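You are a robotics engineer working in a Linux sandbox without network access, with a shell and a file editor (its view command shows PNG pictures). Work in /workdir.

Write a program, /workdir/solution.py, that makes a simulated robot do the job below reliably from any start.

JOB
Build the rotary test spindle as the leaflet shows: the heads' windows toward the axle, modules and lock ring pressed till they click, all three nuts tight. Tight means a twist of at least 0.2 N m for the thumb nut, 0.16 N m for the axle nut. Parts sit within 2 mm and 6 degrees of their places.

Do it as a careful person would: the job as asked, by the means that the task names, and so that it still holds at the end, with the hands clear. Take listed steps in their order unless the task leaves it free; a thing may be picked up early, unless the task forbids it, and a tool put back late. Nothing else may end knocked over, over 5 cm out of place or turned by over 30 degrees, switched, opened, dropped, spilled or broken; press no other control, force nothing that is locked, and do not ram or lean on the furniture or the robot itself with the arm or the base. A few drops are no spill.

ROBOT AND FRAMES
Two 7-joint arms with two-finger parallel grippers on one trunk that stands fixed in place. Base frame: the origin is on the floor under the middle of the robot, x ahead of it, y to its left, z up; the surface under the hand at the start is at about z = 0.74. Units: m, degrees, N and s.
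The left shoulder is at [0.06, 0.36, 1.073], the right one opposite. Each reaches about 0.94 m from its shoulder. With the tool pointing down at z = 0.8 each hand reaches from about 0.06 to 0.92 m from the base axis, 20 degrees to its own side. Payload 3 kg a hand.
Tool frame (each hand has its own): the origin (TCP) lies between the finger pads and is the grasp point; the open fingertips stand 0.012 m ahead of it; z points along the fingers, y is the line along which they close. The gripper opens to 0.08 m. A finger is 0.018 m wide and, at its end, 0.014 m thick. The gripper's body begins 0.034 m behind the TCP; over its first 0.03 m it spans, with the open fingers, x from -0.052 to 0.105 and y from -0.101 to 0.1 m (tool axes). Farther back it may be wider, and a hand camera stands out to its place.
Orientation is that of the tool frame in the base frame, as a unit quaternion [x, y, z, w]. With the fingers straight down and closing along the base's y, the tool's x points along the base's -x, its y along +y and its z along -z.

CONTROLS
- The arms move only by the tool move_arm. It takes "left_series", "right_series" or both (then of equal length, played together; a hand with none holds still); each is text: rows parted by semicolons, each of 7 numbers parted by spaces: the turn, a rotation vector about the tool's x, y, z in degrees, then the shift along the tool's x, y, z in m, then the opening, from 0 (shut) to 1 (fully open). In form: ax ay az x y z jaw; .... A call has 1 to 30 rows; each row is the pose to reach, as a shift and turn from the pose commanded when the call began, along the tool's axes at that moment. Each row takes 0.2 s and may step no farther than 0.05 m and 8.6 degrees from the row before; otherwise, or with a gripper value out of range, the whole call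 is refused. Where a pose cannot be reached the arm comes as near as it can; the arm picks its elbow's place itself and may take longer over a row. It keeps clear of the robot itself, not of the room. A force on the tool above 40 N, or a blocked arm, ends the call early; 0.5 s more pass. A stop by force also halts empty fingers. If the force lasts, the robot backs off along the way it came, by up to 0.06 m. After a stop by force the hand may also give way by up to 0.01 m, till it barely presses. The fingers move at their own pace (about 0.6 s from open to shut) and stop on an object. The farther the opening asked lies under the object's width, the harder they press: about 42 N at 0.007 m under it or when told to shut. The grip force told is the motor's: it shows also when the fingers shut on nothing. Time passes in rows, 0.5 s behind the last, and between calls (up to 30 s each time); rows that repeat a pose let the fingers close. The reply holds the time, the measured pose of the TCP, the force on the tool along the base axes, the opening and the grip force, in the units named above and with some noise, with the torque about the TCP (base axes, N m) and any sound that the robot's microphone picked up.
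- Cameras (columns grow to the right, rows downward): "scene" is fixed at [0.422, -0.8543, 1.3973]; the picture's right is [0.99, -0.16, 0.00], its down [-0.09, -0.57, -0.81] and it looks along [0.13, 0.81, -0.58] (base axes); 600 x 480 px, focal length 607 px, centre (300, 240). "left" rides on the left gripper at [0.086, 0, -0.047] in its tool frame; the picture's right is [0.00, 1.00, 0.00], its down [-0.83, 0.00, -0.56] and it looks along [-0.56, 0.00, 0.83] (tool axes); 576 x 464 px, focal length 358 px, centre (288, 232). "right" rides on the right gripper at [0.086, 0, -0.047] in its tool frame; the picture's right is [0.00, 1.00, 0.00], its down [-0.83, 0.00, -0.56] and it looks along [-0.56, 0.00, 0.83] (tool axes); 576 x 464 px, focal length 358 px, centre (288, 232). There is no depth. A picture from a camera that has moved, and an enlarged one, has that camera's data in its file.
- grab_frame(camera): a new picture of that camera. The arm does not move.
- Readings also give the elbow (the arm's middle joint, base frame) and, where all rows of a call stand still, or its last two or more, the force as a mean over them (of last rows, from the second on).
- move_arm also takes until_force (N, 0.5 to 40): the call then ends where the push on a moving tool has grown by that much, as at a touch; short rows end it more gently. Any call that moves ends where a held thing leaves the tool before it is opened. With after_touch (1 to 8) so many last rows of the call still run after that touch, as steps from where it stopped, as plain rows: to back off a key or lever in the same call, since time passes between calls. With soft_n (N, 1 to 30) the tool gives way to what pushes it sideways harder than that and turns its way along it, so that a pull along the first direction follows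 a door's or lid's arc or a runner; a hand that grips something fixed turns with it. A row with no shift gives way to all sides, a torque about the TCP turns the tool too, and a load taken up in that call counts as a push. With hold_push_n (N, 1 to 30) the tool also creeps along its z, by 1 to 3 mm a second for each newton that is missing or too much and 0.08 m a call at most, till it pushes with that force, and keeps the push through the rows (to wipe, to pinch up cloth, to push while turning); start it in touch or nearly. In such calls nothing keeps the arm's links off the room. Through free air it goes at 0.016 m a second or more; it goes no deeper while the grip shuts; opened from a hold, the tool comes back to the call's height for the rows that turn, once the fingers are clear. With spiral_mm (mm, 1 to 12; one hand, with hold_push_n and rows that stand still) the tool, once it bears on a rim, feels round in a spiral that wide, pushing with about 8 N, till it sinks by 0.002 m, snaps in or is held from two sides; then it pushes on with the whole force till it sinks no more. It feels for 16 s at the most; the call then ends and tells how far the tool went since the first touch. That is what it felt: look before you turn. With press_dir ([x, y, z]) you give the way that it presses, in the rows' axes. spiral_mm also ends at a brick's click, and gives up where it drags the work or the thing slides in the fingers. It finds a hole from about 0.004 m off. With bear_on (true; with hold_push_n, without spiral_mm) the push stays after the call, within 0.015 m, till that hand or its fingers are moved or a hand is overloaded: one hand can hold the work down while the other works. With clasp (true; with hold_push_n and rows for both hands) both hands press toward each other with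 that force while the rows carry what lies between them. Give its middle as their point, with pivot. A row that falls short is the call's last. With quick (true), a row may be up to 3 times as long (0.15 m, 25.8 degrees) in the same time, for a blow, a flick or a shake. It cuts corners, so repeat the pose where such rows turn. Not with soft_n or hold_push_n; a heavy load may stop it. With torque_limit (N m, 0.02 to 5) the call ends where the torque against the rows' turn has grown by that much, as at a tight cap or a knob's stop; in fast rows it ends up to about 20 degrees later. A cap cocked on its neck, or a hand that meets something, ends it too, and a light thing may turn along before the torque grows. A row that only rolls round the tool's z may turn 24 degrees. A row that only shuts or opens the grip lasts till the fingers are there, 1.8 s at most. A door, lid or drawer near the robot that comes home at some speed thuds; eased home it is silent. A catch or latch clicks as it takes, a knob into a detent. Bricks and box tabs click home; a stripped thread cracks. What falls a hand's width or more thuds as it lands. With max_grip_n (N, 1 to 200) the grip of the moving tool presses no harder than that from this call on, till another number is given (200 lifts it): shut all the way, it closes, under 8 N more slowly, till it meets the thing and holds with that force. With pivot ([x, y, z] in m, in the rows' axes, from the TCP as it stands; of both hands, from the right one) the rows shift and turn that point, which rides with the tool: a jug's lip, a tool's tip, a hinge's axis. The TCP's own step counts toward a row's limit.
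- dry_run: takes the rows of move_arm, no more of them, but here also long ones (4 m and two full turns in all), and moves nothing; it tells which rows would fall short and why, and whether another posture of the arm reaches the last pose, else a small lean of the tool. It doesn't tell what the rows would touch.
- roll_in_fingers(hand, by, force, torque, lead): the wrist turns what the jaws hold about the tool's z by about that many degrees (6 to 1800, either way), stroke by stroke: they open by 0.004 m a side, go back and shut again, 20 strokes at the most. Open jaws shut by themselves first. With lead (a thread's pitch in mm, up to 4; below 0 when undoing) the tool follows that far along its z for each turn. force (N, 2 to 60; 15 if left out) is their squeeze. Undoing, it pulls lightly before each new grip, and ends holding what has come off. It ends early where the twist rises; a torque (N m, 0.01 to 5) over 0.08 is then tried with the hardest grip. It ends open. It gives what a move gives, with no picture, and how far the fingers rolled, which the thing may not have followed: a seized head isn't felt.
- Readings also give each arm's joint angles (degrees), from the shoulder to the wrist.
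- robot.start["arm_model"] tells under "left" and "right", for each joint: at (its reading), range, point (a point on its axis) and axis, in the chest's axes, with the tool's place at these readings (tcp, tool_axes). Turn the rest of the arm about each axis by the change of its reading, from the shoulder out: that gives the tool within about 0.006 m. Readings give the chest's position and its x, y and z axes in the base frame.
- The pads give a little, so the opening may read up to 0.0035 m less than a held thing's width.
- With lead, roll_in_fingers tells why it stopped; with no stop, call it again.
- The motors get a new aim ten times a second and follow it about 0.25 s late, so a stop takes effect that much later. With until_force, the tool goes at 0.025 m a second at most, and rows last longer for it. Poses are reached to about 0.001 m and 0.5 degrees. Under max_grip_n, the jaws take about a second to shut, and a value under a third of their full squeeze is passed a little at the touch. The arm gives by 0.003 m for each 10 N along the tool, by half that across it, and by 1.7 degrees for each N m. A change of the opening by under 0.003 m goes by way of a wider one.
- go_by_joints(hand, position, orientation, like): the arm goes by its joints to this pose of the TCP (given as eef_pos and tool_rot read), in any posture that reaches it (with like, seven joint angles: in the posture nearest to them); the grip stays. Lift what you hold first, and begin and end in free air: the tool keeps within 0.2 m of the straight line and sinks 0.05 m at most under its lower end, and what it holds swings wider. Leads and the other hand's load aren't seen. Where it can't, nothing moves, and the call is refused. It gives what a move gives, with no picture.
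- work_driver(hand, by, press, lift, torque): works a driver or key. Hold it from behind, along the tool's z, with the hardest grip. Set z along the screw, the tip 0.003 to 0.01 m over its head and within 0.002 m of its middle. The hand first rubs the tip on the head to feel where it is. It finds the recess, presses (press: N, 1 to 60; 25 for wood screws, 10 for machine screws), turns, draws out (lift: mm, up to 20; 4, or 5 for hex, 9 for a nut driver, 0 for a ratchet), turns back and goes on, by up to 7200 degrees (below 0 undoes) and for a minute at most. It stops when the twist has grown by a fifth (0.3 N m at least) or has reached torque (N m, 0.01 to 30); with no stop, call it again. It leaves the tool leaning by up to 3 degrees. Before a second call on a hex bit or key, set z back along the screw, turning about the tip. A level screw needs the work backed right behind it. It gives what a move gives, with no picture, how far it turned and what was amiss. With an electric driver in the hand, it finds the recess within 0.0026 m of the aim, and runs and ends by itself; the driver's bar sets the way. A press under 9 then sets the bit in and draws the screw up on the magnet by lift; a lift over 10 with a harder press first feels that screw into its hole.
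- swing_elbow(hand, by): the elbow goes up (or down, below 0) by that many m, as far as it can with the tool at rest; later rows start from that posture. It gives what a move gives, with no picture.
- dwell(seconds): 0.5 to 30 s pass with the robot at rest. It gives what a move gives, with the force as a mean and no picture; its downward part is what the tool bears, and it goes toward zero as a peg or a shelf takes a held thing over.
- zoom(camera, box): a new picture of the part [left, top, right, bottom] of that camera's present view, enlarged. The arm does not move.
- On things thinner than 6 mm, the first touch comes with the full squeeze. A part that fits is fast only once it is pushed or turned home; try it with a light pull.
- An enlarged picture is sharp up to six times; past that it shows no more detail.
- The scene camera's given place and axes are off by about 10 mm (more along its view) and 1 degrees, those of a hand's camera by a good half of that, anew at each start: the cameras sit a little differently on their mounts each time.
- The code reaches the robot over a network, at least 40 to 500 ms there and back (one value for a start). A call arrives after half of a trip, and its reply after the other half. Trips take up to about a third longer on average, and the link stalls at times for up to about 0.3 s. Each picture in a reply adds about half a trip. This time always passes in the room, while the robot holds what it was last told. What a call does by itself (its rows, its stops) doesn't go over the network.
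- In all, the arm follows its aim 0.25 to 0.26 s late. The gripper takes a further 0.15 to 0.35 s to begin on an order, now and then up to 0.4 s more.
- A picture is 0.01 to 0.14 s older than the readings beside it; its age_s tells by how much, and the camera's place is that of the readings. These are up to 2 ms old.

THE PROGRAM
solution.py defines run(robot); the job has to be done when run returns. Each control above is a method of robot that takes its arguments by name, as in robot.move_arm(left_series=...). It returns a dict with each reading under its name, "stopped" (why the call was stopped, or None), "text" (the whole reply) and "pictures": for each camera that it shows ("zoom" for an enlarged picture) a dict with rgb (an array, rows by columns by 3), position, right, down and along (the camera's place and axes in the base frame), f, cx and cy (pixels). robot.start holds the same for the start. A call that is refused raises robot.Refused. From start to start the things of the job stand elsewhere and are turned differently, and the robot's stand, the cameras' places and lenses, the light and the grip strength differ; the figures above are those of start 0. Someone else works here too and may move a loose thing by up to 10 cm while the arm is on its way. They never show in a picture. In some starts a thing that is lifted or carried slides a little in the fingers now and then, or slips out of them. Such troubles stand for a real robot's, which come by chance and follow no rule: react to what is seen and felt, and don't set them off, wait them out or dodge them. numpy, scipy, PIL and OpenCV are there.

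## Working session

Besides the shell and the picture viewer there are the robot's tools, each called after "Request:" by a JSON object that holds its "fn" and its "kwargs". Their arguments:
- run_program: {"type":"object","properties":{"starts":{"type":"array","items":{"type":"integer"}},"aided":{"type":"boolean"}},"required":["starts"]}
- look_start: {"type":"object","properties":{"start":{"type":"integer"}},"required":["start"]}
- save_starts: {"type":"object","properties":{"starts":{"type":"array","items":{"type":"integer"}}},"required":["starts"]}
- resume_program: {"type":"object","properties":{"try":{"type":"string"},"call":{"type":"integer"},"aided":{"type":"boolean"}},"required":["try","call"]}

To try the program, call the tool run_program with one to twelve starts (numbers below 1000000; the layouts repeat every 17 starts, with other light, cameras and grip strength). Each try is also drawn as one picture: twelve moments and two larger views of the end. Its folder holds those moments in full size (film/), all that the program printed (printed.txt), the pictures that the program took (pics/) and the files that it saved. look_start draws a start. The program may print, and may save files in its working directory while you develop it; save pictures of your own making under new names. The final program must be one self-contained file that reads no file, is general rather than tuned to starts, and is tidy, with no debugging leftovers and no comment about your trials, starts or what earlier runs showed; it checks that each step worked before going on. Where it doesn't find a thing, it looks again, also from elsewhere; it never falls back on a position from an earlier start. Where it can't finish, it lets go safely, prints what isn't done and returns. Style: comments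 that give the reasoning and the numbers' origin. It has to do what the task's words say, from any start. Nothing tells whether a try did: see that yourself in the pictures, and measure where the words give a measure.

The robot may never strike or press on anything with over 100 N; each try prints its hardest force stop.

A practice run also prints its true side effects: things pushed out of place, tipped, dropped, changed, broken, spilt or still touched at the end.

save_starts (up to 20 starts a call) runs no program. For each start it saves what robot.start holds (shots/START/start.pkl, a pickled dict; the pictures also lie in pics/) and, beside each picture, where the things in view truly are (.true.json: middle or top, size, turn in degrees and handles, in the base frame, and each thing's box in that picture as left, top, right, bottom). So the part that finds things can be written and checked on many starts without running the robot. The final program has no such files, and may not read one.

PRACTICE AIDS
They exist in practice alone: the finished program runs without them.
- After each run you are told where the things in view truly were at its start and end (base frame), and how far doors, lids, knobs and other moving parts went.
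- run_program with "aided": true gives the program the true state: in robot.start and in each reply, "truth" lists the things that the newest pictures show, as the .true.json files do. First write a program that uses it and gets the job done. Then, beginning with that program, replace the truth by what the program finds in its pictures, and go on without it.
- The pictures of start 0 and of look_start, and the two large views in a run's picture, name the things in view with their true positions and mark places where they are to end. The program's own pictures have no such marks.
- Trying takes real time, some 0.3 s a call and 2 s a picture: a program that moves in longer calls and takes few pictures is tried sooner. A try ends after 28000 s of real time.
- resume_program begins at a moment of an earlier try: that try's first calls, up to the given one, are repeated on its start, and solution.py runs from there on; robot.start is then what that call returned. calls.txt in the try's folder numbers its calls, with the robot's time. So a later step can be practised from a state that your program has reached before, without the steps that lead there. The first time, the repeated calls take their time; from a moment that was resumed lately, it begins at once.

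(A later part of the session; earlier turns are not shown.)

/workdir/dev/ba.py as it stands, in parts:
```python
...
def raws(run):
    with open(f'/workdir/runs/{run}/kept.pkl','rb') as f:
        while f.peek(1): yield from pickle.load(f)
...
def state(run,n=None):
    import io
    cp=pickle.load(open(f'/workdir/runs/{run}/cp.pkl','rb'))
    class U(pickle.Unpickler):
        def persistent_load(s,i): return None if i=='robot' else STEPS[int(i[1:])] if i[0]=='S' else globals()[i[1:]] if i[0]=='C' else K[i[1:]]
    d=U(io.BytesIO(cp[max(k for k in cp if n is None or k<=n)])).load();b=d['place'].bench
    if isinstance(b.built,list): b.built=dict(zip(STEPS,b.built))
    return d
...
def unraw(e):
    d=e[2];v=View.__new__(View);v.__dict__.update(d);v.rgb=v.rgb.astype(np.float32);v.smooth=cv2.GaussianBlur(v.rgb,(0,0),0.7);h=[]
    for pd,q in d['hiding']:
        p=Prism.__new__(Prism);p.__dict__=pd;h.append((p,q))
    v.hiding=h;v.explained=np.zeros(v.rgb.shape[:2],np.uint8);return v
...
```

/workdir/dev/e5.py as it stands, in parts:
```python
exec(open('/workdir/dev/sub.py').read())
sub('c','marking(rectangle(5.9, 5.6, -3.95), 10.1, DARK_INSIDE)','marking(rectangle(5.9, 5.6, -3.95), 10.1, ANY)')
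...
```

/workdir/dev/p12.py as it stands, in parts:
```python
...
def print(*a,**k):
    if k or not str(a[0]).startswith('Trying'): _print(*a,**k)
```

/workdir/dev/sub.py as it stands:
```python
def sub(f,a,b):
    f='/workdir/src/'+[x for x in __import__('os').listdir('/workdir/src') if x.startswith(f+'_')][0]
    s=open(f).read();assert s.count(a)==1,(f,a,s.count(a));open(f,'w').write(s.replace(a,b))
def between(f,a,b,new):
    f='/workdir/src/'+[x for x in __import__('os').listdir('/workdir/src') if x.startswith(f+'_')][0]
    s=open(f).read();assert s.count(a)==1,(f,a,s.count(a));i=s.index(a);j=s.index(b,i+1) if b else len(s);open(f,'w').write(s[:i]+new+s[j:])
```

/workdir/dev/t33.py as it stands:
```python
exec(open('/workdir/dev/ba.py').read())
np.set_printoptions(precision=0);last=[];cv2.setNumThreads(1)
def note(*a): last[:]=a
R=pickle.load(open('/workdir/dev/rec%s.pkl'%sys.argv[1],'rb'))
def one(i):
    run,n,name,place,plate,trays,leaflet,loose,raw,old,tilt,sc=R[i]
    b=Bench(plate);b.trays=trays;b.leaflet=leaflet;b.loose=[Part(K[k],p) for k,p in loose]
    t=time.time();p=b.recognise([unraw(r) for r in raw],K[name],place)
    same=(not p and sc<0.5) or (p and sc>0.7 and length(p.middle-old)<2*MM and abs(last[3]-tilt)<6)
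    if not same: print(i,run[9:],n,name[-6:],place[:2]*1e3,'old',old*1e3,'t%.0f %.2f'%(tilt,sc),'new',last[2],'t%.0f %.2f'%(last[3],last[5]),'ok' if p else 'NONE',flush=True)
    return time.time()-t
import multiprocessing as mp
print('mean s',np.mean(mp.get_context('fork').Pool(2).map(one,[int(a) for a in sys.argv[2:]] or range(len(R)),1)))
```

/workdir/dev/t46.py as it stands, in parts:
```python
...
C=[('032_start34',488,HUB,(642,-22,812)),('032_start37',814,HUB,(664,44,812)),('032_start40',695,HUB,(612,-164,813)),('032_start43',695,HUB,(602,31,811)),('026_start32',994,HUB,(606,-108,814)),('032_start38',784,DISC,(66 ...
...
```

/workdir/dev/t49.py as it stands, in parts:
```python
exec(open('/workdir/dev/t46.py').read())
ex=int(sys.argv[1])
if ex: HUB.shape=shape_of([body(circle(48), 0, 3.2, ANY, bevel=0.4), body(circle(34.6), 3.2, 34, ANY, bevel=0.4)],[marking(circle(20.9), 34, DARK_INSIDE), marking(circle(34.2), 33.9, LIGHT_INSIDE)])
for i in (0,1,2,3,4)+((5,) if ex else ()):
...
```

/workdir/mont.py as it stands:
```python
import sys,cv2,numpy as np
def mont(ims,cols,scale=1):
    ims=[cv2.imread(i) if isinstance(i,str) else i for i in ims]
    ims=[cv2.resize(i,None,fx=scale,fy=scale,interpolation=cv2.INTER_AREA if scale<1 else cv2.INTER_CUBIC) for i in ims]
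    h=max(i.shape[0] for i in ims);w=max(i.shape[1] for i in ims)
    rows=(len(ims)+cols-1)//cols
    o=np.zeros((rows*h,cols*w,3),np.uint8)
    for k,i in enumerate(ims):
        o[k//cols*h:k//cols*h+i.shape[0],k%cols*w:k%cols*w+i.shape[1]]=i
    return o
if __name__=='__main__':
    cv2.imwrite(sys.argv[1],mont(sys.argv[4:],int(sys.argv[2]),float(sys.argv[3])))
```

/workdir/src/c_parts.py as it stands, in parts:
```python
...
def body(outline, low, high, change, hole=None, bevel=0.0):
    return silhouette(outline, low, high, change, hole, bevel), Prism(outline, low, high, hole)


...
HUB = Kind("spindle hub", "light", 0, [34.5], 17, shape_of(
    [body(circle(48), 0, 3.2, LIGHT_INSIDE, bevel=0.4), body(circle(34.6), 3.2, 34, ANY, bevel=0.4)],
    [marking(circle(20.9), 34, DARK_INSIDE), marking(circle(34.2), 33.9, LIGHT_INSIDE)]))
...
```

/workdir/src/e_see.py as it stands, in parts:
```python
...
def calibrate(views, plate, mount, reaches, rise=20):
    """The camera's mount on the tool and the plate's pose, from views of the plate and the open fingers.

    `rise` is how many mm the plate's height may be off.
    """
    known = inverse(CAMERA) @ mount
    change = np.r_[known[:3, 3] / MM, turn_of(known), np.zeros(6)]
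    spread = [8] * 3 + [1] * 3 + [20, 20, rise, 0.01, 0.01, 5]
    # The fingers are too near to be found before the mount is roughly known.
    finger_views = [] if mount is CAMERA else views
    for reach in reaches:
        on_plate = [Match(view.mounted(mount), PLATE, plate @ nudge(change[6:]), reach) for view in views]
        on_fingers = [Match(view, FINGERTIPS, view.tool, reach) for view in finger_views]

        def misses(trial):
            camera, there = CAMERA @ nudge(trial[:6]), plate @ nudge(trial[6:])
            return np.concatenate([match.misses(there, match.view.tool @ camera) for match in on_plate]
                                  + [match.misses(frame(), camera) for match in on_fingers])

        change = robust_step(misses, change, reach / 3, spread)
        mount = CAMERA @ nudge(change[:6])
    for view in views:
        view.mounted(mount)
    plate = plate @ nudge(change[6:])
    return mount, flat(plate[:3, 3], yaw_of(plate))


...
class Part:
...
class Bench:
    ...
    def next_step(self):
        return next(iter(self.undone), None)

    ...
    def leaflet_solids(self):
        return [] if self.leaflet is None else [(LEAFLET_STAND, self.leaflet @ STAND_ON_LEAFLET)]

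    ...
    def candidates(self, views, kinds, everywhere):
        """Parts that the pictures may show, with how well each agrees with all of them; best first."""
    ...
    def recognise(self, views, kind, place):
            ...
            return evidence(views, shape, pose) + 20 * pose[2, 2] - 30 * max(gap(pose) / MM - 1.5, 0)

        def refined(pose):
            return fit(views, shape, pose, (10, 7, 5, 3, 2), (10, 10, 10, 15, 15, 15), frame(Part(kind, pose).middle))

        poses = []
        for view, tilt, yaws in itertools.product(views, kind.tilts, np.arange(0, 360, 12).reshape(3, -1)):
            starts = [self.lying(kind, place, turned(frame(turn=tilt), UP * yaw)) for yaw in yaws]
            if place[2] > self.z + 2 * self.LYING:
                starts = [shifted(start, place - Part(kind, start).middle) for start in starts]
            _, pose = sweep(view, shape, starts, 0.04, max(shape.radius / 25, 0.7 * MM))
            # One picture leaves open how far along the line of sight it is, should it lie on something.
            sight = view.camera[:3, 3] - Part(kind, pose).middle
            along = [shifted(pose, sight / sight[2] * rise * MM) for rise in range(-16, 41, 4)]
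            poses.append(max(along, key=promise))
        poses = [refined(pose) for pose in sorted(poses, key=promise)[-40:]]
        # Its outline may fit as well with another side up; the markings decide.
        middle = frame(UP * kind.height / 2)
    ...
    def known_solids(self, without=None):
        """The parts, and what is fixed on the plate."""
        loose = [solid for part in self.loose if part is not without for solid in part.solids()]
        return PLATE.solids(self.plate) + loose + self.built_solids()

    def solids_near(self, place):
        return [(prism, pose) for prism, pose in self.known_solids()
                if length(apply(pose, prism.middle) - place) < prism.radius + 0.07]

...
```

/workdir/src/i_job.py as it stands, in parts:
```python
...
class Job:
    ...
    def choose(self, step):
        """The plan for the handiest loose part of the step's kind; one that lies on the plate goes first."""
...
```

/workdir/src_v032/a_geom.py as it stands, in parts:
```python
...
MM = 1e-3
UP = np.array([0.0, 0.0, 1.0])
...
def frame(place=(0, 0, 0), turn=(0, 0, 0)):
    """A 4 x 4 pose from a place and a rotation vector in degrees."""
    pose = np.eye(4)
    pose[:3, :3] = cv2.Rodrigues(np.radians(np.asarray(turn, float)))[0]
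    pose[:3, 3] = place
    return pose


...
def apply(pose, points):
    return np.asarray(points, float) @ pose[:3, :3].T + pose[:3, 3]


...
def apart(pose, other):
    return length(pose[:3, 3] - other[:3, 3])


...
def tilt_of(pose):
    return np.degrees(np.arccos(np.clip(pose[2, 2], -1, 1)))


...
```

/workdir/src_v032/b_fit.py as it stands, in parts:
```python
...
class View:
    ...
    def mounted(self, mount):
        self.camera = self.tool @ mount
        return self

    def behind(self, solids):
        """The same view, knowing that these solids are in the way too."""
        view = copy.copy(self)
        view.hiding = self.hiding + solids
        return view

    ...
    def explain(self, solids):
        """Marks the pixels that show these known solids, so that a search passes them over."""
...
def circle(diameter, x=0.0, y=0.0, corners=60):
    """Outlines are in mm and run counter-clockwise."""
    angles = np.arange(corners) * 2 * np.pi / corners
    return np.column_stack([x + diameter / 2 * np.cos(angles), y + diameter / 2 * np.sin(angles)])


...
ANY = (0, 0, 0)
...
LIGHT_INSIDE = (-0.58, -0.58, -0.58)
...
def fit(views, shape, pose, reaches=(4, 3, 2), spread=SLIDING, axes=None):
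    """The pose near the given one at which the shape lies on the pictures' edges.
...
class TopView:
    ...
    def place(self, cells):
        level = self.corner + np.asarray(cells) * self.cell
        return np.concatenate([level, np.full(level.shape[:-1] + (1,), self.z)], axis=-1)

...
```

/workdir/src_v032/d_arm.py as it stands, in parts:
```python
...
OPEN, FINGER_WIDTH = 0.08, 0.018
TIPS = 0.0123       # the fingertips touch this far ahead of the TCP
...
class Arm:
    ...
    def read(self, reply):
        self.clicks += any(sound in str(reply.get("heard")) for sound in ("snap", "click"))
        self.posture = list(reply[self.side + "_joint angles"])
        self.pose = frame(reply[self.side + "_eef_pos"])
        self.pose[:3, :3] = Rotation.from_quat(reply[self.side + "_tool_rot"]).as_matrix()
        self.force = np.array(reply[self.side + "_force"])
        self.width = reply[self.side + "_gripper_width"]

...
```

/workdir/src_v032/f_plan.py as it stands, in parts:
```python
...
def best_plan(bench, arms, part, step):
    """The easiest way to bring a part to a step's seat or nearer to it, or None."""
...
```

```bash
cd /workdir; python3 - <<'E'
exec(open('dev/sub.py').read())
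sub('c','body(circle(48), 0, 3.2, LIGHT_INSIDE, bevel=0.4)','body(circle(48), 0, 3.2, ANY, bevel=0.4)')
sub('e','''        for view in views:
            view.explain(self.known_solids())
        views = [view.behind(self.solids_near(place)''','''        perched = place[2] > self.z + 2 * self.LYING
        for view in views:
            view.explain([] if perched else self.known_solids())    # a perched part covers what is known
        views = [view.behind(self.solids_near(place)''')
sub('e','            if place[2] > self.z + 2 * self.LYING:\n','            if perched:\n')
sub('e','perched = place[2] > self.z + 2 * self.LYING','perched = place[2] > self.z + (self.LYING + self.PERCHED) / 2')
sub('e','''            return fit(views, shape, pose, (10, 7, 5, 3, 2), (10, 10, 10, 15, 15, 15), frame(Part(kind, pose).middle))''','''            return fit(views, shape, pose, (12, 8, 5, 3, 2), (10, 10, 10, 15, 15, 15), frame(Part(kind, pose).middle))''')
s=open('dev/t46.py').read()
s=s.replace("    ims+=","    if p:\n        b.loose.append(p);pl=best_plan(b,state(*C[i][:2])['place'].arms,p,b.next_step);print('    plan',pl and (pl.arm.side,round(pl.cost,1),round(pl.grip.lean),pl.grip.tilt,pl.grip.rise,pl.grip.hold.width))\n    ims+=")
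open('dev/t46.py','w').write(s)
E
export OMP_NUM_THREADS=1 OPENBLAS_NUM_THREADS=1; (python3 dev/t46.py a 0 1 2 3 4 > v/o1.txt &  python3 dev/t46.py b 5 6 7 8 9 > v/o2.txt; wait); cat v/o1.txt v/o2.txt | cut -c1-130
cat > dev/t50.py <<'E'
exec(open('/workdir/dev/ba.py').read())
QUIET=True;o=[]
for d in sorted(sum((glob.glob('runs/%s_*'%a) for a in sys.argv[1:]),[])):
    run=d[5:];n=min(pickle.load(open(d+'/cp.pkl','rb')));pl=state(run,n)['place'];b=pl.bench;vs=[]
    for r in raws(run):
        if r[0]>n: break
        if r[1]=='survey': vs.append(unraw(r).mounted(pl.arms[len(vs)//5%2].mount))
    vs=vs[-10:]
    for v in vs: v.hiding+=b.leaflet_solids()
    true=[p for p in b.loose if p.kind is HUB][0];c=b.candidates(vs,[HUB],False)
    o.append('%.2f/%.2f'%(max([s for s,p in c if apart(p.pose,true.pose)<2*MM]+[0]),max([s for s,p in c if apart(p.pose,true.pose)>20*MM]+[0])))
print(*o)
E
(python3 dev/t50.py 025 > v/o1.txt & python3 dev/t50.py 032 > v/o2.txt; wait); cat v/o1.txt v/o2.txt
```

```text
0 [642. -22. 812.] # recognised spindle hub [641.795 -22.043 811.658] 59.23251438736718 6.203828545262196 0.8702290076335878
    True 21s
    plan ('right', np.float64(14.3), -30, 0, np.float64(0.0), np.float64(0.0345))
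1 [664.  44. 812.] # recognised spindle hub [663.707  43.917 811.077] 54.053558858480066 -110.92108106703013 0.9307359307359307
    True 21s
    plan ('left', np.float64(14.1), -25, 0, np.float64(0.0), np.float64(0.0345))
2 [ 612. -164.  813.] # recognised spindle hub [ 612.129 -164.054  812.66 ] 35.57588415816043 -115.98519588082421 0.92946708463949
    True 21s
    plan ('right', np.float64(12.6), 21, 0, np.float64(0.0), np.float64(0.0345))
3 [602.  31. 811.] # recognised spindle hub [602.419  30.877 810.209] 32.12637731195071 -3.986708225986285 0.8922345483359746
    True 21s
    plan ('left', np.float64(12.6), -17, 0, np.float64(0.0), np.float64(0.0345))
4 [ 606. -108.  814.] # recognised spindle hub [ 606.388 -108.084  813.419] 45.75860079021441 -81.07896882691793 0.948076923076923
    True 21s
    plan ('right', np.float64(13.2), 24, 0, np.float64(0.0), np.float64(0.0345))
5 [ 660. -121.  802.] # recognised code disc [ 657.032 -121.241  807.596] 24.047534705214336 7.411275520468011 0.899581589958159
    True 22s
    plan ('right', np.float64(12.0), -9, 0, np.float64(0.0), np.float64(0.05))
6 [ 607. -139.  804.] # recognised lock ring [ 607.497 -138.708  803.794] 52.20799625081422 85.62348123716055 0.9233226837060703
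    True 20s
    plan ('right', np.float64(13.5), -23, 0, np.float64(0.0), np.float64(0.048))
7 [654.  86. 790.] # recognised axle nut [653.692  86.066 791.006] 163.2793692349208 91.47078173563672 0.8768656716417911
    True 19s
    plan ('right', np.float64(33.5), -135, -90, np.float64(0.003), np.float64(0.03))
8 [ 521. -126.  746.] # recognised bubble level [ 521.133 -126.425  745.481] 179.13934259416024 -140.77442417525435 0.709595959595
    True 14s
    plan ('right', np.float64(40.4), -152, -90, np.float64(0.0045000000000000005), np.float64(0.022))
9 [591.  17. 762.] # recognised bubble level [590.489  16.497 761.949] 179.45983975657748 -138.08562839096706 0.952020202020202
    True 19s
    plan None
0.84/0.32 0.70/0.32 0.89/0.34 0.90/0.36 0.72/0.32 0.90/0.32 0.81/0.33 0.92/0.33 0.90/0.29 0.89/0.35
0.86/0.30 0.70/0.32 0.87/0.28 0.91/0.37 0.76/0.31 0.90/0.29 0.87/0.32 0.90/0.27 0.75/0.33 0.85/0.25
```

```bash
cd /workdir; export OMP_NUM_THREADS=1 OPENBLAS_NUM_THREADS=1; (nohup python3 dev/t33.py 025 > v/reg.txt 2>&1 &) ; f(){ sed 's/ T=\[[^]]*\]//; s/move_arm \([a-z]*=[0-9]*\):.* -> t=[0-9.]*/\1/' | cut -c1-200; }; grep -a -B5 "not in the fingers as meant" runs/032_start39/log.txt | f; grep -a -B3 "fell short\|between the fingers" runs/032_start4[45]/log.txt -h | f
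```

```text
442 zoom camera=left box=[219.389, 278.334, 359.949, 391.563] ->   
   # seen bubble level 0.81 [ 0.   -0.13 -0.  ] [580.79  -3.59 767.13] 52.97
443 left=16 p=[568.8,-18.1,778.0] yaw=-127.5 z=[28.3,24.5] F=[-0.9,-0.1,1.4] w=29.6 g=0.0 q=[43,43,1,104,-61,49,-32] STOP stopped in row 16 (left hand): touch
444 left=1 p=[568.0,-17.7,777.8] yaw=-126.9 z=[28.2,24.7] F=[0.8,0.1,-0.5] w=29.7 g=0.0 q=[43,43,1,104,-61,49,-31]  
445 left=1 p=[567.9,-17.7,778.1] yaw=-126.9 z=[28.2,24.7] F=[-0.1,0.8,-0.1] w=0.0 g=17.4 q=[43,43,1,104,-61,49,-31]  
   # TROUBLE the bubble level is not in the fingers as meant
--
602 zoom camera=right box=[232.623, 268.517, 374.499, 382.806] ->   
   # seen bubble level 0.96 [-0.07 -0.37 -0.  ] [588.54  17.7  767.65] 43.55
603 right=18 p=[577.3,12.7,782.6] yaw=-136.9 z=[32.5,7.3] F=[-0.4,0.1,0.5] w=29.9 g=0.2 q=[75,54,-50,112,-70,-18,-104]  
604 right=1 p=[576.4,13.4,781.7] yaw=-136.9 z=[32.5,7.3] F=[0.2,0.6,-0.2] w=29.9 g=0.0 q=[75,55,-50,112,-69,-18,-104]  
605 right=1 p=[576.4,13.4,781.7] yaw=-136.9 z=[32.5,7.3] F=[0.9,0.2,0.1] w=0.1 g=17.4 q=[75,55,-50,112,-69,-18,-104]  
   # TROUBLE the bubble level is not in the fingers as meant
336 right=11 p=[645.3,-87.0,759.8] yaw=83.6 z=[3.9,27.4] F=[-0.5,0.0,-0.5] w=33.1 g=0.0 q=[-18,54,39,112,-11,14,-68] STOP stopped in row 11 (right hand): touch
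337 right=2 p=[645.0,-87.9,759.2] yaw=81.6 z=[4.9,27.3] F=[0.1,0.6,-0.1] w=33.1 g=0.1 q=[-17,54,38,112,-11,12,-66] STOP stopped in row 2 (right hand): touch
338 right=2 p=[644.6,-88.7,758.9] yaw=79.9 z=[5.5,27.1] F=[0.1,0.2,-1.8] w=33.1 g=0.1 q=[-17,53,38,113,-10,11,-64] STOP stopped in row 2 (right hand): touch
   # TROUBLE the thumb nut could not be got between the fingers
339 right=3 p=[644.7,-88.7,759.1] yaw=79.9 z=[5.6,27.2] F=[0.5,0.8,0.4] w=33.1 g=0.1 q=[-17,53,38,113,-10,11,-64]  
340 right=1 p=[644.9,-88.6,759.7] yaw=79.8 z=[5.6,27.0] F=[-1.2,-1.5,-0.8] w=33.1 g=0.8 q=[-17,53,38,113,-10,11,-64]  
341 right=7 p=[644.9,-87.7,851.5] yaw=79.9 z=[5.6,27.2] F=[-1.2,0.3,-0.2] w=33.1 g=0.1 q=[-23,43,46,117,-8,18,-62]  
   # TROUBLE the right arm fell short of its goal
--
468 right=11 p=[646.6,-85.9,762.2] yaw=97.0 z=[-2.6,27.7] F=[-1.2,-0.4,0.3] w=33.0 g=0.1 q=[-19,56,41,107,-8,24,-83] STOP stopped in row 11 (right hand): touch
469 right=3 p=[647.5,-87.1,762.5] yaw=99.1 z=[-3.6,27.5] F=[-0.1,0.3,-0.5] w=33.2 g=0.0 q=[-19,56,41,106,-9,26,-84] STOP stopped in row 3 (right hand): touch
470 right=3 p=[647.9,-87.6,762.5] yaw=101.3 z=[-4.5,27.3] F=[-0.9,-0.9,1.2] w=33.2 g=0.0 q=[-19,56,41,106,-10,28,-86] STOP stopped in row 3 (right hand): touch
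   # TROUBLE the thumb nut could not be got between the fingers
471 right=3 p=[647.9,-87.6,762.5] yaw=101.3 z=[-4.5,27.3] F=[0.7,0.7,0.5] w=33.2 g=0.0 q=[-19,56,41,106,-10,28,-86]  
472 right=1 p=[647.9,-87.6,762.5] yaw=101.3 z=[-4.5,27.3] F=[-1.0,-0.4,0.9] w=33.2 g=0.1 q=[-19,56,41,106,-10,28,-86]  
473 right=7 p=[647.3,-86.9,849.5] yaw=101.3 z=[-4.5,27.3] F=[-0.2,0.4,0.1] w=33.2 g=0.1 q=[-24,47,48,109,-6,34,-84]  
   # TROUBLE the right arm fell short of its goal
--
   # seen bubble level 0.89 [10.22 -6.18 -0.  ] [446.8   28.78 750.83] -29.41
568 left=30 p=[436.5,34.7,813.7] yaw=172.0 z=[28.2,-15.8] F=[0.2,0.3,-0.1] w=31.6 g=0.1 q=[86,37,-47,150,-23,-33,-107]  
569 left=9 p=[437.1,35.4,813.6] yaw=170.0 z=[29.0,-16.1] F=[0.4,0.6,-0.2] w=31.6 g=0.1 q=[71,30,-27,152,-1,-33,-134]  left hand out of reach, approached as far as the arm can: row 1 (row 1: joint 6 at
   # TROUBLE the left arm fell short of its goal
```

```bash
cd /workdir; cat > dev/t51.py <<'E'
exec(open('/workdir/dev/ba.py').read())
def contact(g):
    k=g.hold.kind;p=apply(g.held,UP*np.arange(0,k.height,0.25*MM)[:,None])
    return np.sum((abs(p[:,0])<FINGER_WIDTH/2-1.5*MM)&(p[:,2]<TIPS-1.5*MM))*0.25
for d in sorted(glob.glob('runs/032_*')+glob.glob('runs/025_*')):
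    run=d[5:];L=open(d+'/log.txt',errors='ignore').read().split('# =====')
    for a,c in zip(L,L[1:]):
        h=c.split('\n')[0]
        if 'over' in h or not('STAGE' in c or 'as meant' in c): continue
        n=int(h.split()[-1]);s=state(run,n);j=Job.__new__(Job);j.__dict__=s
        b=s['place'].bench
        if b.next_step.kind.period or not any(tilt_of(p.pose)>30 for p in b.loose): continue
        try: p=j.choose(b.next_step)
        except Trouble: continue
        g=p.grip
        print(run,n,p.part.kind.name[-6:],'t%.0f lean %.0f rise %.1f aside %.0f cant %d w %.0f contact %.1f'%(tilt_of(p.part.pose),g.lean,g.rise/MM,g.aside/MM,g.cant,g.hold.width/MM,contact(g)),'MISS' if 'as meant' in c else 'LOST' if 'left the tool' in c or 'slipped' in c else '')
E
OMP_NUM_THREADS=1 python3 dev/t51.py
```

```text
025_start36 662 le hub t103 lean -74 rise 0.0 aside 0 cant 0 w 34 contact 15.8 
025_start36 720 le hub t103 lean -74 rise 0.0 aside 0 cant 0 w 34 contact 15.8 
032_start34 423 earing t51 lean -51 rise 0.0 aside -5 cant 0 w 26 contact 6.0 
032_start37 331 mb nut t170 lean -149 rise 4.5 aside 0 cant 0 w 25 contact 7.2 
032_start37 344 mb nut t90 lean 42 rise 0.0 aside 0 cant 0 w 25 contact 7.0 
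032_start37 400 mb nut t178 lean -149 rise 4.5 aside 5 cant 0 w 25 contact 7.2 
032_start37 420 mb nut t90 lean -61 rise 0.0 aside 0 cant 0 w 25 contact 8.5 
032_start38 587 spacer t90 lean -61 rise 1.5 aside 0 cant 0 w 16 contact 8.2 
032_start38 711 le hub t103 lean 55 rise 4.5 aside 0 cant 0 w 34 contact 12.8 
032_start39 437  level t91 lean 51 rise 6.0 aside 0 cant 0 w 22 contact 0.0 MISS
032_start39 595  level t92 lean -132 rise 6.0 aside -5 cant -9 w 22 contact 0.0 MISS
032_start40 560 spacer t90 lean -75 rise 3.0 aside 0 cant 0 w 16 contact 5.5 
032_start40 581 spacer t90 lean -61 rise 1.5 aside 0 cant 0 w 16 contact 8.2 
032_start40 595 spacer t90 lean -75 rise 0.0 aside 0 cant 0 w 16 contact 12.0 
032_start40 612 spacer t90 lean -61 rise 1.5 aside 0 cant 0 w 16 contact 8.2 
032_start41 586  level t178 lean -151 rise 4.5 aside 5 cant 0 w 22 contact 5.8 
032_start41 600  level t90 lean -68 rise 0.0 aside 0 cant 0 w 22 contact 8.8 
032_start43 593 spacer t89 lean -67 rise 0.0 aside 0 cant 0 w 16 contact 12.0 
032_start44 505 mb nut t178 lean -151 rise 6.0 aside 5 cant 0 w 25 contact 5.8 
032_start44 524 mb nut t90 lean 42 rise 0.0 aside 0 cant 0 w 25 contact 7.0 
032_start44 1022 le hub t103 lean -103 rise 9.0 aside 0 cant 0 w 34 contact 0.0 
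032_start44 1077 le hub t103 lean -74 rise 0.0 aside 0 cant 0 w 34 contact 15.8 
032_start45 494  level t177 lean -151 rise 4.5 aside 5 cant 0 w 22 contact 5.8 
032_start45 602  level t91 lean 43 rise 0.0 aside 0 cant 0 w 22 contact 6.0 
032_start45 1076 e disc t48 lean -26 rise 0.0 aside 0 cant 0 w 50 contact 7.2 
```

```bash
cd /workdir; cat v/reg.txt; ps aux | grep python | head; cat dev/t51.py; wc -l src/*
```

```text
4 17 657 e disc [ 675. -172.] old [ 677. -138.  838.] t89 0.35 new [ 677. -170.  756.] t7 0.78 ok
agent    27126  0.0  0.0   4320  2608 ?        S    05:53   0:00 grep python
exec(open('/workdir/dev/ba.py').read())
def contact(g):
    k=g.hold.kind;p=apply(g.held,UP*np.arange(0,k.height,0.25*MM)[:,None])
    return np.sum((abs(p[:,0])<FINGER_WIDTH/2-1.5*MM)&(p[:,2]<TIPS-1.5*MM))*0.25
for d in sorted(glob.glob('runs/032_*')+glob.glob('runs/025_*')):
    run=d[5:];L=open(d+'/log.txt',errors='ignore').read().split('# =====')
    for a,c in zip(L,L[1:]):
        h=c.split('\n')[0]
        if 'over' in h or not('STAGE' in c or 'as meant' in c): continue
        n=int(h.split()[-1]);s=state(run,n);j=Job.__new__(Job);j.__dict__=s
        b=s['place'].bench
        if b.next_step.kind.period or not any(tilt_of(p.pose)>30 for p in b.loose): continue
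        try: p=j.choose(b.next_step)
        except Trouble: continue
        g=p.grip
        print(run,n,p.part.kind.name[-6:],'t%.0f lean %.0f rise %.1f aside %.0f cant %d w %.0f contact %.1f'%(tilt_of(p.part.pose),g.lean,g.rise/MM,g.aside/MM,g.cant,g.hold.width/MM,contact(g)),'MISS' if 'as meant' in c else 'LOST' if 'left the tool' in c or 'slipped' in c else '')
    91 src/a_geom.py
   447 src/b_fit.py
   148 src/c_parts.py
   290 src/d_arm.py
   367 src/e_see.py
   186 src/f_plan.py
   140 src/g_work.py
   301 src/h_hand.py
   136 src/i_job.py
  2106 total
```

```bash
cd /workdir; cat src/f_plan.py
```

```text
# ------------------------------------------------------------------------- choosing grips and ways

# Leaning one way brings the box on the hand's back down to the bench, the other way the camera.
LEANS = (-48, 29)
ROUND_STEP = 10     # degrees between the headings that are tried on a round part
TIPPING = 14        # degrees from which even the slenderest part, the module, tips onto its foot


class Hold:
    """Two opposite faces by which a part can be held: its sides at some heading, or its foot and its top."""

    def __init__(self, kind, yaw, endwise=False):
        self.kind, self.yaw = kind, yaw
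        crosswise = bool(kind.period) and yaw % 180 == 90
        self.lengthwise = bool(kind.period) and not crosswise and not endwise
        # The axes lie between the faces, with y across them; the fingertips go `depth` past their origin.
        if endwise:     # a last resort, which gets a fallen part out of a gap but can't stand it up
            self.axes = frame(UP * kind.height / 2, (90, 0, 0)) @ flat((0, 0, 0), yaw)
            self.width, self.depth, self.cost = kind.height, 4.5 * MM, 35
        else:
            self.axes = flat((kind.along * self.lengthwise, 0, (kind.tips + kind.height) / 2), yaw)
            self.width, self.depth = kind.widths[int(crosswise)], (kind.height - kind.tips) / 2
            self.cost = crosswise * self.width / 0.01
        # A broad foot rights the part from farther; a good half of the angle at which it would topple is used.
        reach = np.abs(kind.corners @ self.axes[:3, 0])
        on_foot = np.arctan2(reach[kind.corners[:, 2] < MM].max(), kind.height / 2)
        on_foot, on_end = 0.55 * np.degrees([on_foot, np.arctan2(kind.height / 2, reach.max())])
        self.tipping = {0: max(TIPPING, on_foot), 90: min(TIPPING, on_end), 180: 180}

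    def asides(self):
        """The places along the faces at which they can be held."""
        along, reach = self.axes[:3, 3] @ self.axes[:3, 0], self.kind.widths[-1] / 2 - 3 * MM
        return [aside for aside in np.array([0, 5, -5, 12, -12, 26, -26]) * MM
                if abs(aside) < 6 * MM or self.lengthwise and abs(along + aside) < reach]


class Grip:
    """A way to take a hold on a part as it lies, and what speaks against it.

    down: the way that gravity points, in the hold's axes; lean and cant: how far the tool leans about
    its closing line and across it; skew: how far it is turned off square; rise: how much shallower
    than usual it holds; aside: how far along the fingers' width from the usual place.
    """

    def __init__(self, hold, down, lean, cant, skew, rise, aside):
        self.hold, self.cant, self.skew, self.rise, self.aside = hold, cant, skew, rise, aside
        self.lean = wrap(lean + np.degrees(np.arctan2(down[0], -down[2])))      # on the part
        self.overlap = (2 * hold.depth - rise + FINGER_WIDTH / 3 * abs(np.sin(np.radians(lean)))
                        - hold.width / 2 * abs(np.sin(np.radians(cant))))
        # The fingers have to pass the flange of what is upside down, and need more room if they come askew.
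        across = max(hold.width, 2 * hold.kind.radius) if down[2] > 0.5 and not hold.kind.period else hold.width
        self.span = (across + FINGER_WIDTH * abs(np.sin(np.radians(skew)))) / np.cos(np.radians(skew))
        # It is set down as near to upright as the hand can lean, and tips the rest by itself.
        self.tilt = next(tilt for tilt in (0, 90, -90, np.copysign(180, self.lean))
                         if LEANS[0] - hold.tipping[abs(tilt)] < self.lean - tilt < LEANS[1] + hold.tipping[abs(tilt)])
        self.put_lean = min(max(self.lean - self.tilt, LEANS[0]), LEANS[1])
        self.cost = (hold.cost + np.hypot(lean, self.put_lean) / 11 + abs(self.lean - self.tilt - self.put_lean) / 6
                     + 15 * (self.tilt / 90) ** 2 + 12 * abs(down[1]) + abs(skew) / 3.5 + abs(cant) / 1.5
                     + rise / (1.5 * MM) + (4 + abs(aside) / 0.01 if aside else 0))

    def on_part(self, skew, cant):
        return (self.hold.axes @ flat((0, 0, 0), skew) @ frame(turn=(cant, 0, 0))
                @ pointing_down((0, 0, 0), 0, self.lean) @ frame((-self.aside, 0, self.hold.depth - self.rise - TIPS)))

    def tool(self):
        """The tool's pose in the part's frame before the fingers shut."""
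        return self.on_part(self.skew, self.cant)

    @property
    def held(self):
        """The part's pose in the tool frame once they have, and have turned it square."""
        return inverse(self.on_part(0, 0))

    def sets_down(self):
        """Whether the part meets the bench before the hand does."""
        tool = pointing_down((0, 0, 0), 0, self.put_lean)
        hand = apply(tool, np.concatenate([HAND_POINTS, FINGER_POINTS]))
        return apply(tool @ self.held, self.hold.kind.corners)[:, 2].min() < hand[:, 2].min() + 1.9 * MM


@functools.lru_cache(maxsize=6)
def grips_of(kind, gravity):
    """All grips on a part, the easiest first. `gravity` is its direction in the part's frame."""
    holds = [Hold(kind, yaw) for yaw in range(0, 360, 90 if kind.period else ROUND_STEP)]
    leans = (0, 8, -8, 15, -15, 22, -22, LEANS[1], -30, -40, LEANS[0])
    grips = []
    for hold in holds + [Hold(kind, yaw, endwise=True) for yaw in (0, 180)]:
        down = np.array(gravity) @ hold.axes[:3, :3]
        if abs(down[1]) < 0.6:      # or the lower finger would have to get under the part
            skews = (0, 15, -15, 30, -30) if hold.lengthwise and gravity[2] < -0.95 else (0,)
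            rises = np.arange(0, hold.depth + 3 * MM, 1.5 * MM)
            choices = itertools.product(leans, (0, 9, -9), skews, rises, hold.asides())
            grips += [Grip(hold, down, *choice) for choice in choices]
    return sorted((grip for grip in grips if grip.overlap > 2.8 * MM and grip.span < OPEN - 4 * MM),
                  key=lambda grip: grip.cost)


class Stance:
    """The hand at a part: its pose, how wide it may open there, and what speaks against it."""

    # The fingers' gap to the part and their room to all sides, from ample to tight.
    FITS = ((5 * MM, 4 * MM), (4 * MM, 1.5 * MM), (2 * MM, 0.5 * MM))

    def __init__(self, bench, arm, part, grip, tool):
        self.tool, self.cost = tool, np.inf
        hand = apply(tool, HAND_POINTS)
        if not arm.reaches(tool) or bench.near_leaflet(hand):
            return
        solids = bench.solids(without=part)
        shut = apply(tool, finger_points(grip.hold.width))
        if clearance(shut, solids, MM) < 0.7 * MM or clearance(hand, solids, 2 * MM) < 2 * MM:
            return
        for rank, (gap, room) in enumerate(self.FITS):
            self.opening = grip.span + 2 * gap
            fingers = finger_points(self.opening)
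            outward = (np.sign(fingers) * (1, 1, 0)) @ tool[:3, :3].T * (1, 1, 0)
            if clearance(apply(tool, fingers) + room * outward, solids, MM) > 0.7 * MM:
                self.cost = rank + arm.strain(tool) + 3 * arm.mishaps_near(tool)
                return


class Plan:
    """Which arm takes a part, by which grip, and how it stands there and at the seat.

    Without a stance at the seat, the part is only brought to where it is better to get at.
    """

    DETOUR = 10     # what speaks against that

    def __init__(self, part, arm, grip, take, put=None):
        self.part, self.arm, self.grip, self.take, self.put = part, arm, grip, take, put
        self.cost = grip.cost + take.cost + (put.cost if put else self.DETOUR)


def best_plan(bench, arms, part, step):
    """The easiest way to bring a part to a step's seat or nearer to it, or None."""
    seat = bench.plate @ step.seat
    goals = [turned(seat, UP * yaw) for yaw in range(0, 360, part.kind.period or ROUND_STEP)]
    known_well = bench.stands(part.pose) or bench.over_seat(step, part.pose)
    best, puts = None, {}

    def put(arm, grip, tool):
        """A round part's grips differ only by a turn, so they share their stances at the seat."""
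        key = (arm.side, (tool + 1e-7).round(4).tobytes())
        if key not in puts:
            puts[key] = Stance(bench, arm, part, grip, tool)
        return puts[key]

    for grip, arm in itertools.product(grips_of(part.kind, tuple(-part.pose[2, :3].round(3))), arms):
        # Only plain grips are true enough for fitting, and a nut must be held along its axis.
        plain = known_well and grip.cost < 4 and abs(grip.lean) < (1 if step.torque else 16)
        left = (best.cost if best else np.inf) - grip.cost - (0 if plain else Plan.DETOUR)
        if left <= 0 or not arm.reaches(tool := part.pose @ grip.tool) or arm.strain(tool) >= left:
            continue
        take = Stance(bench, arm, part, grip, tool)
        if take.cost < left and grip.sets_down():
            ends = [put(arm, grip, goal @ grip.tool) for goal in goals if plain] + [None]
            plans = [Plan(part, arm, grip, take, end) for end in ends] + ([best] if best else [])
            best = min(plans, key=lambda plan: plan.cost)
    return best


NO_LOAD = np.zeros((0, 3))


def free_way(bench, arm, goal, load):
    """Poses by way of which the hand and its load (points in the tool frame) get to the goal, clear of everything."""
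    points = np.concatenate([HAND_POINTS[::2], finger_points(arm.opening)[::3], finger_points(arm.width)[::3], load])
    # A part may have been put anywhere, so the way keeps above the tallest of them.
    solids = bench.solids() + [(BENCH_TOP, flat((0, 0, bench.z + HUB.height)))]
    start = arm.aim.pose

    def clear(poses):
        return all(clearance(apply(pose, points), solids, 11 * MM) > 9 * MM for pose in poses)

    # It goes only as high as needed; round the leaflet it draws back toward the robot.
    for back, height in itertools.product((0, 0.08, 0.16), bench.z + np.arange(0.06, 0.2, 0.01)):
        ends = [at_height(pose, max(pose[2, 3], height)) for pose in (start, goal)]
        vias = [shifted(pose, (-min(back, max(pose[0, 3] - 0.55, 0)), 0, 0)) for pose in ends] if back else []
        way = ends[:1] + vias + ends[1:]
        if clear(way) and all(clear(arm.between(a, b, 0.015)) for a, b in zip(way, way[1:])):
            return way + [goal]
    raise Trouble("there is no free way")
```

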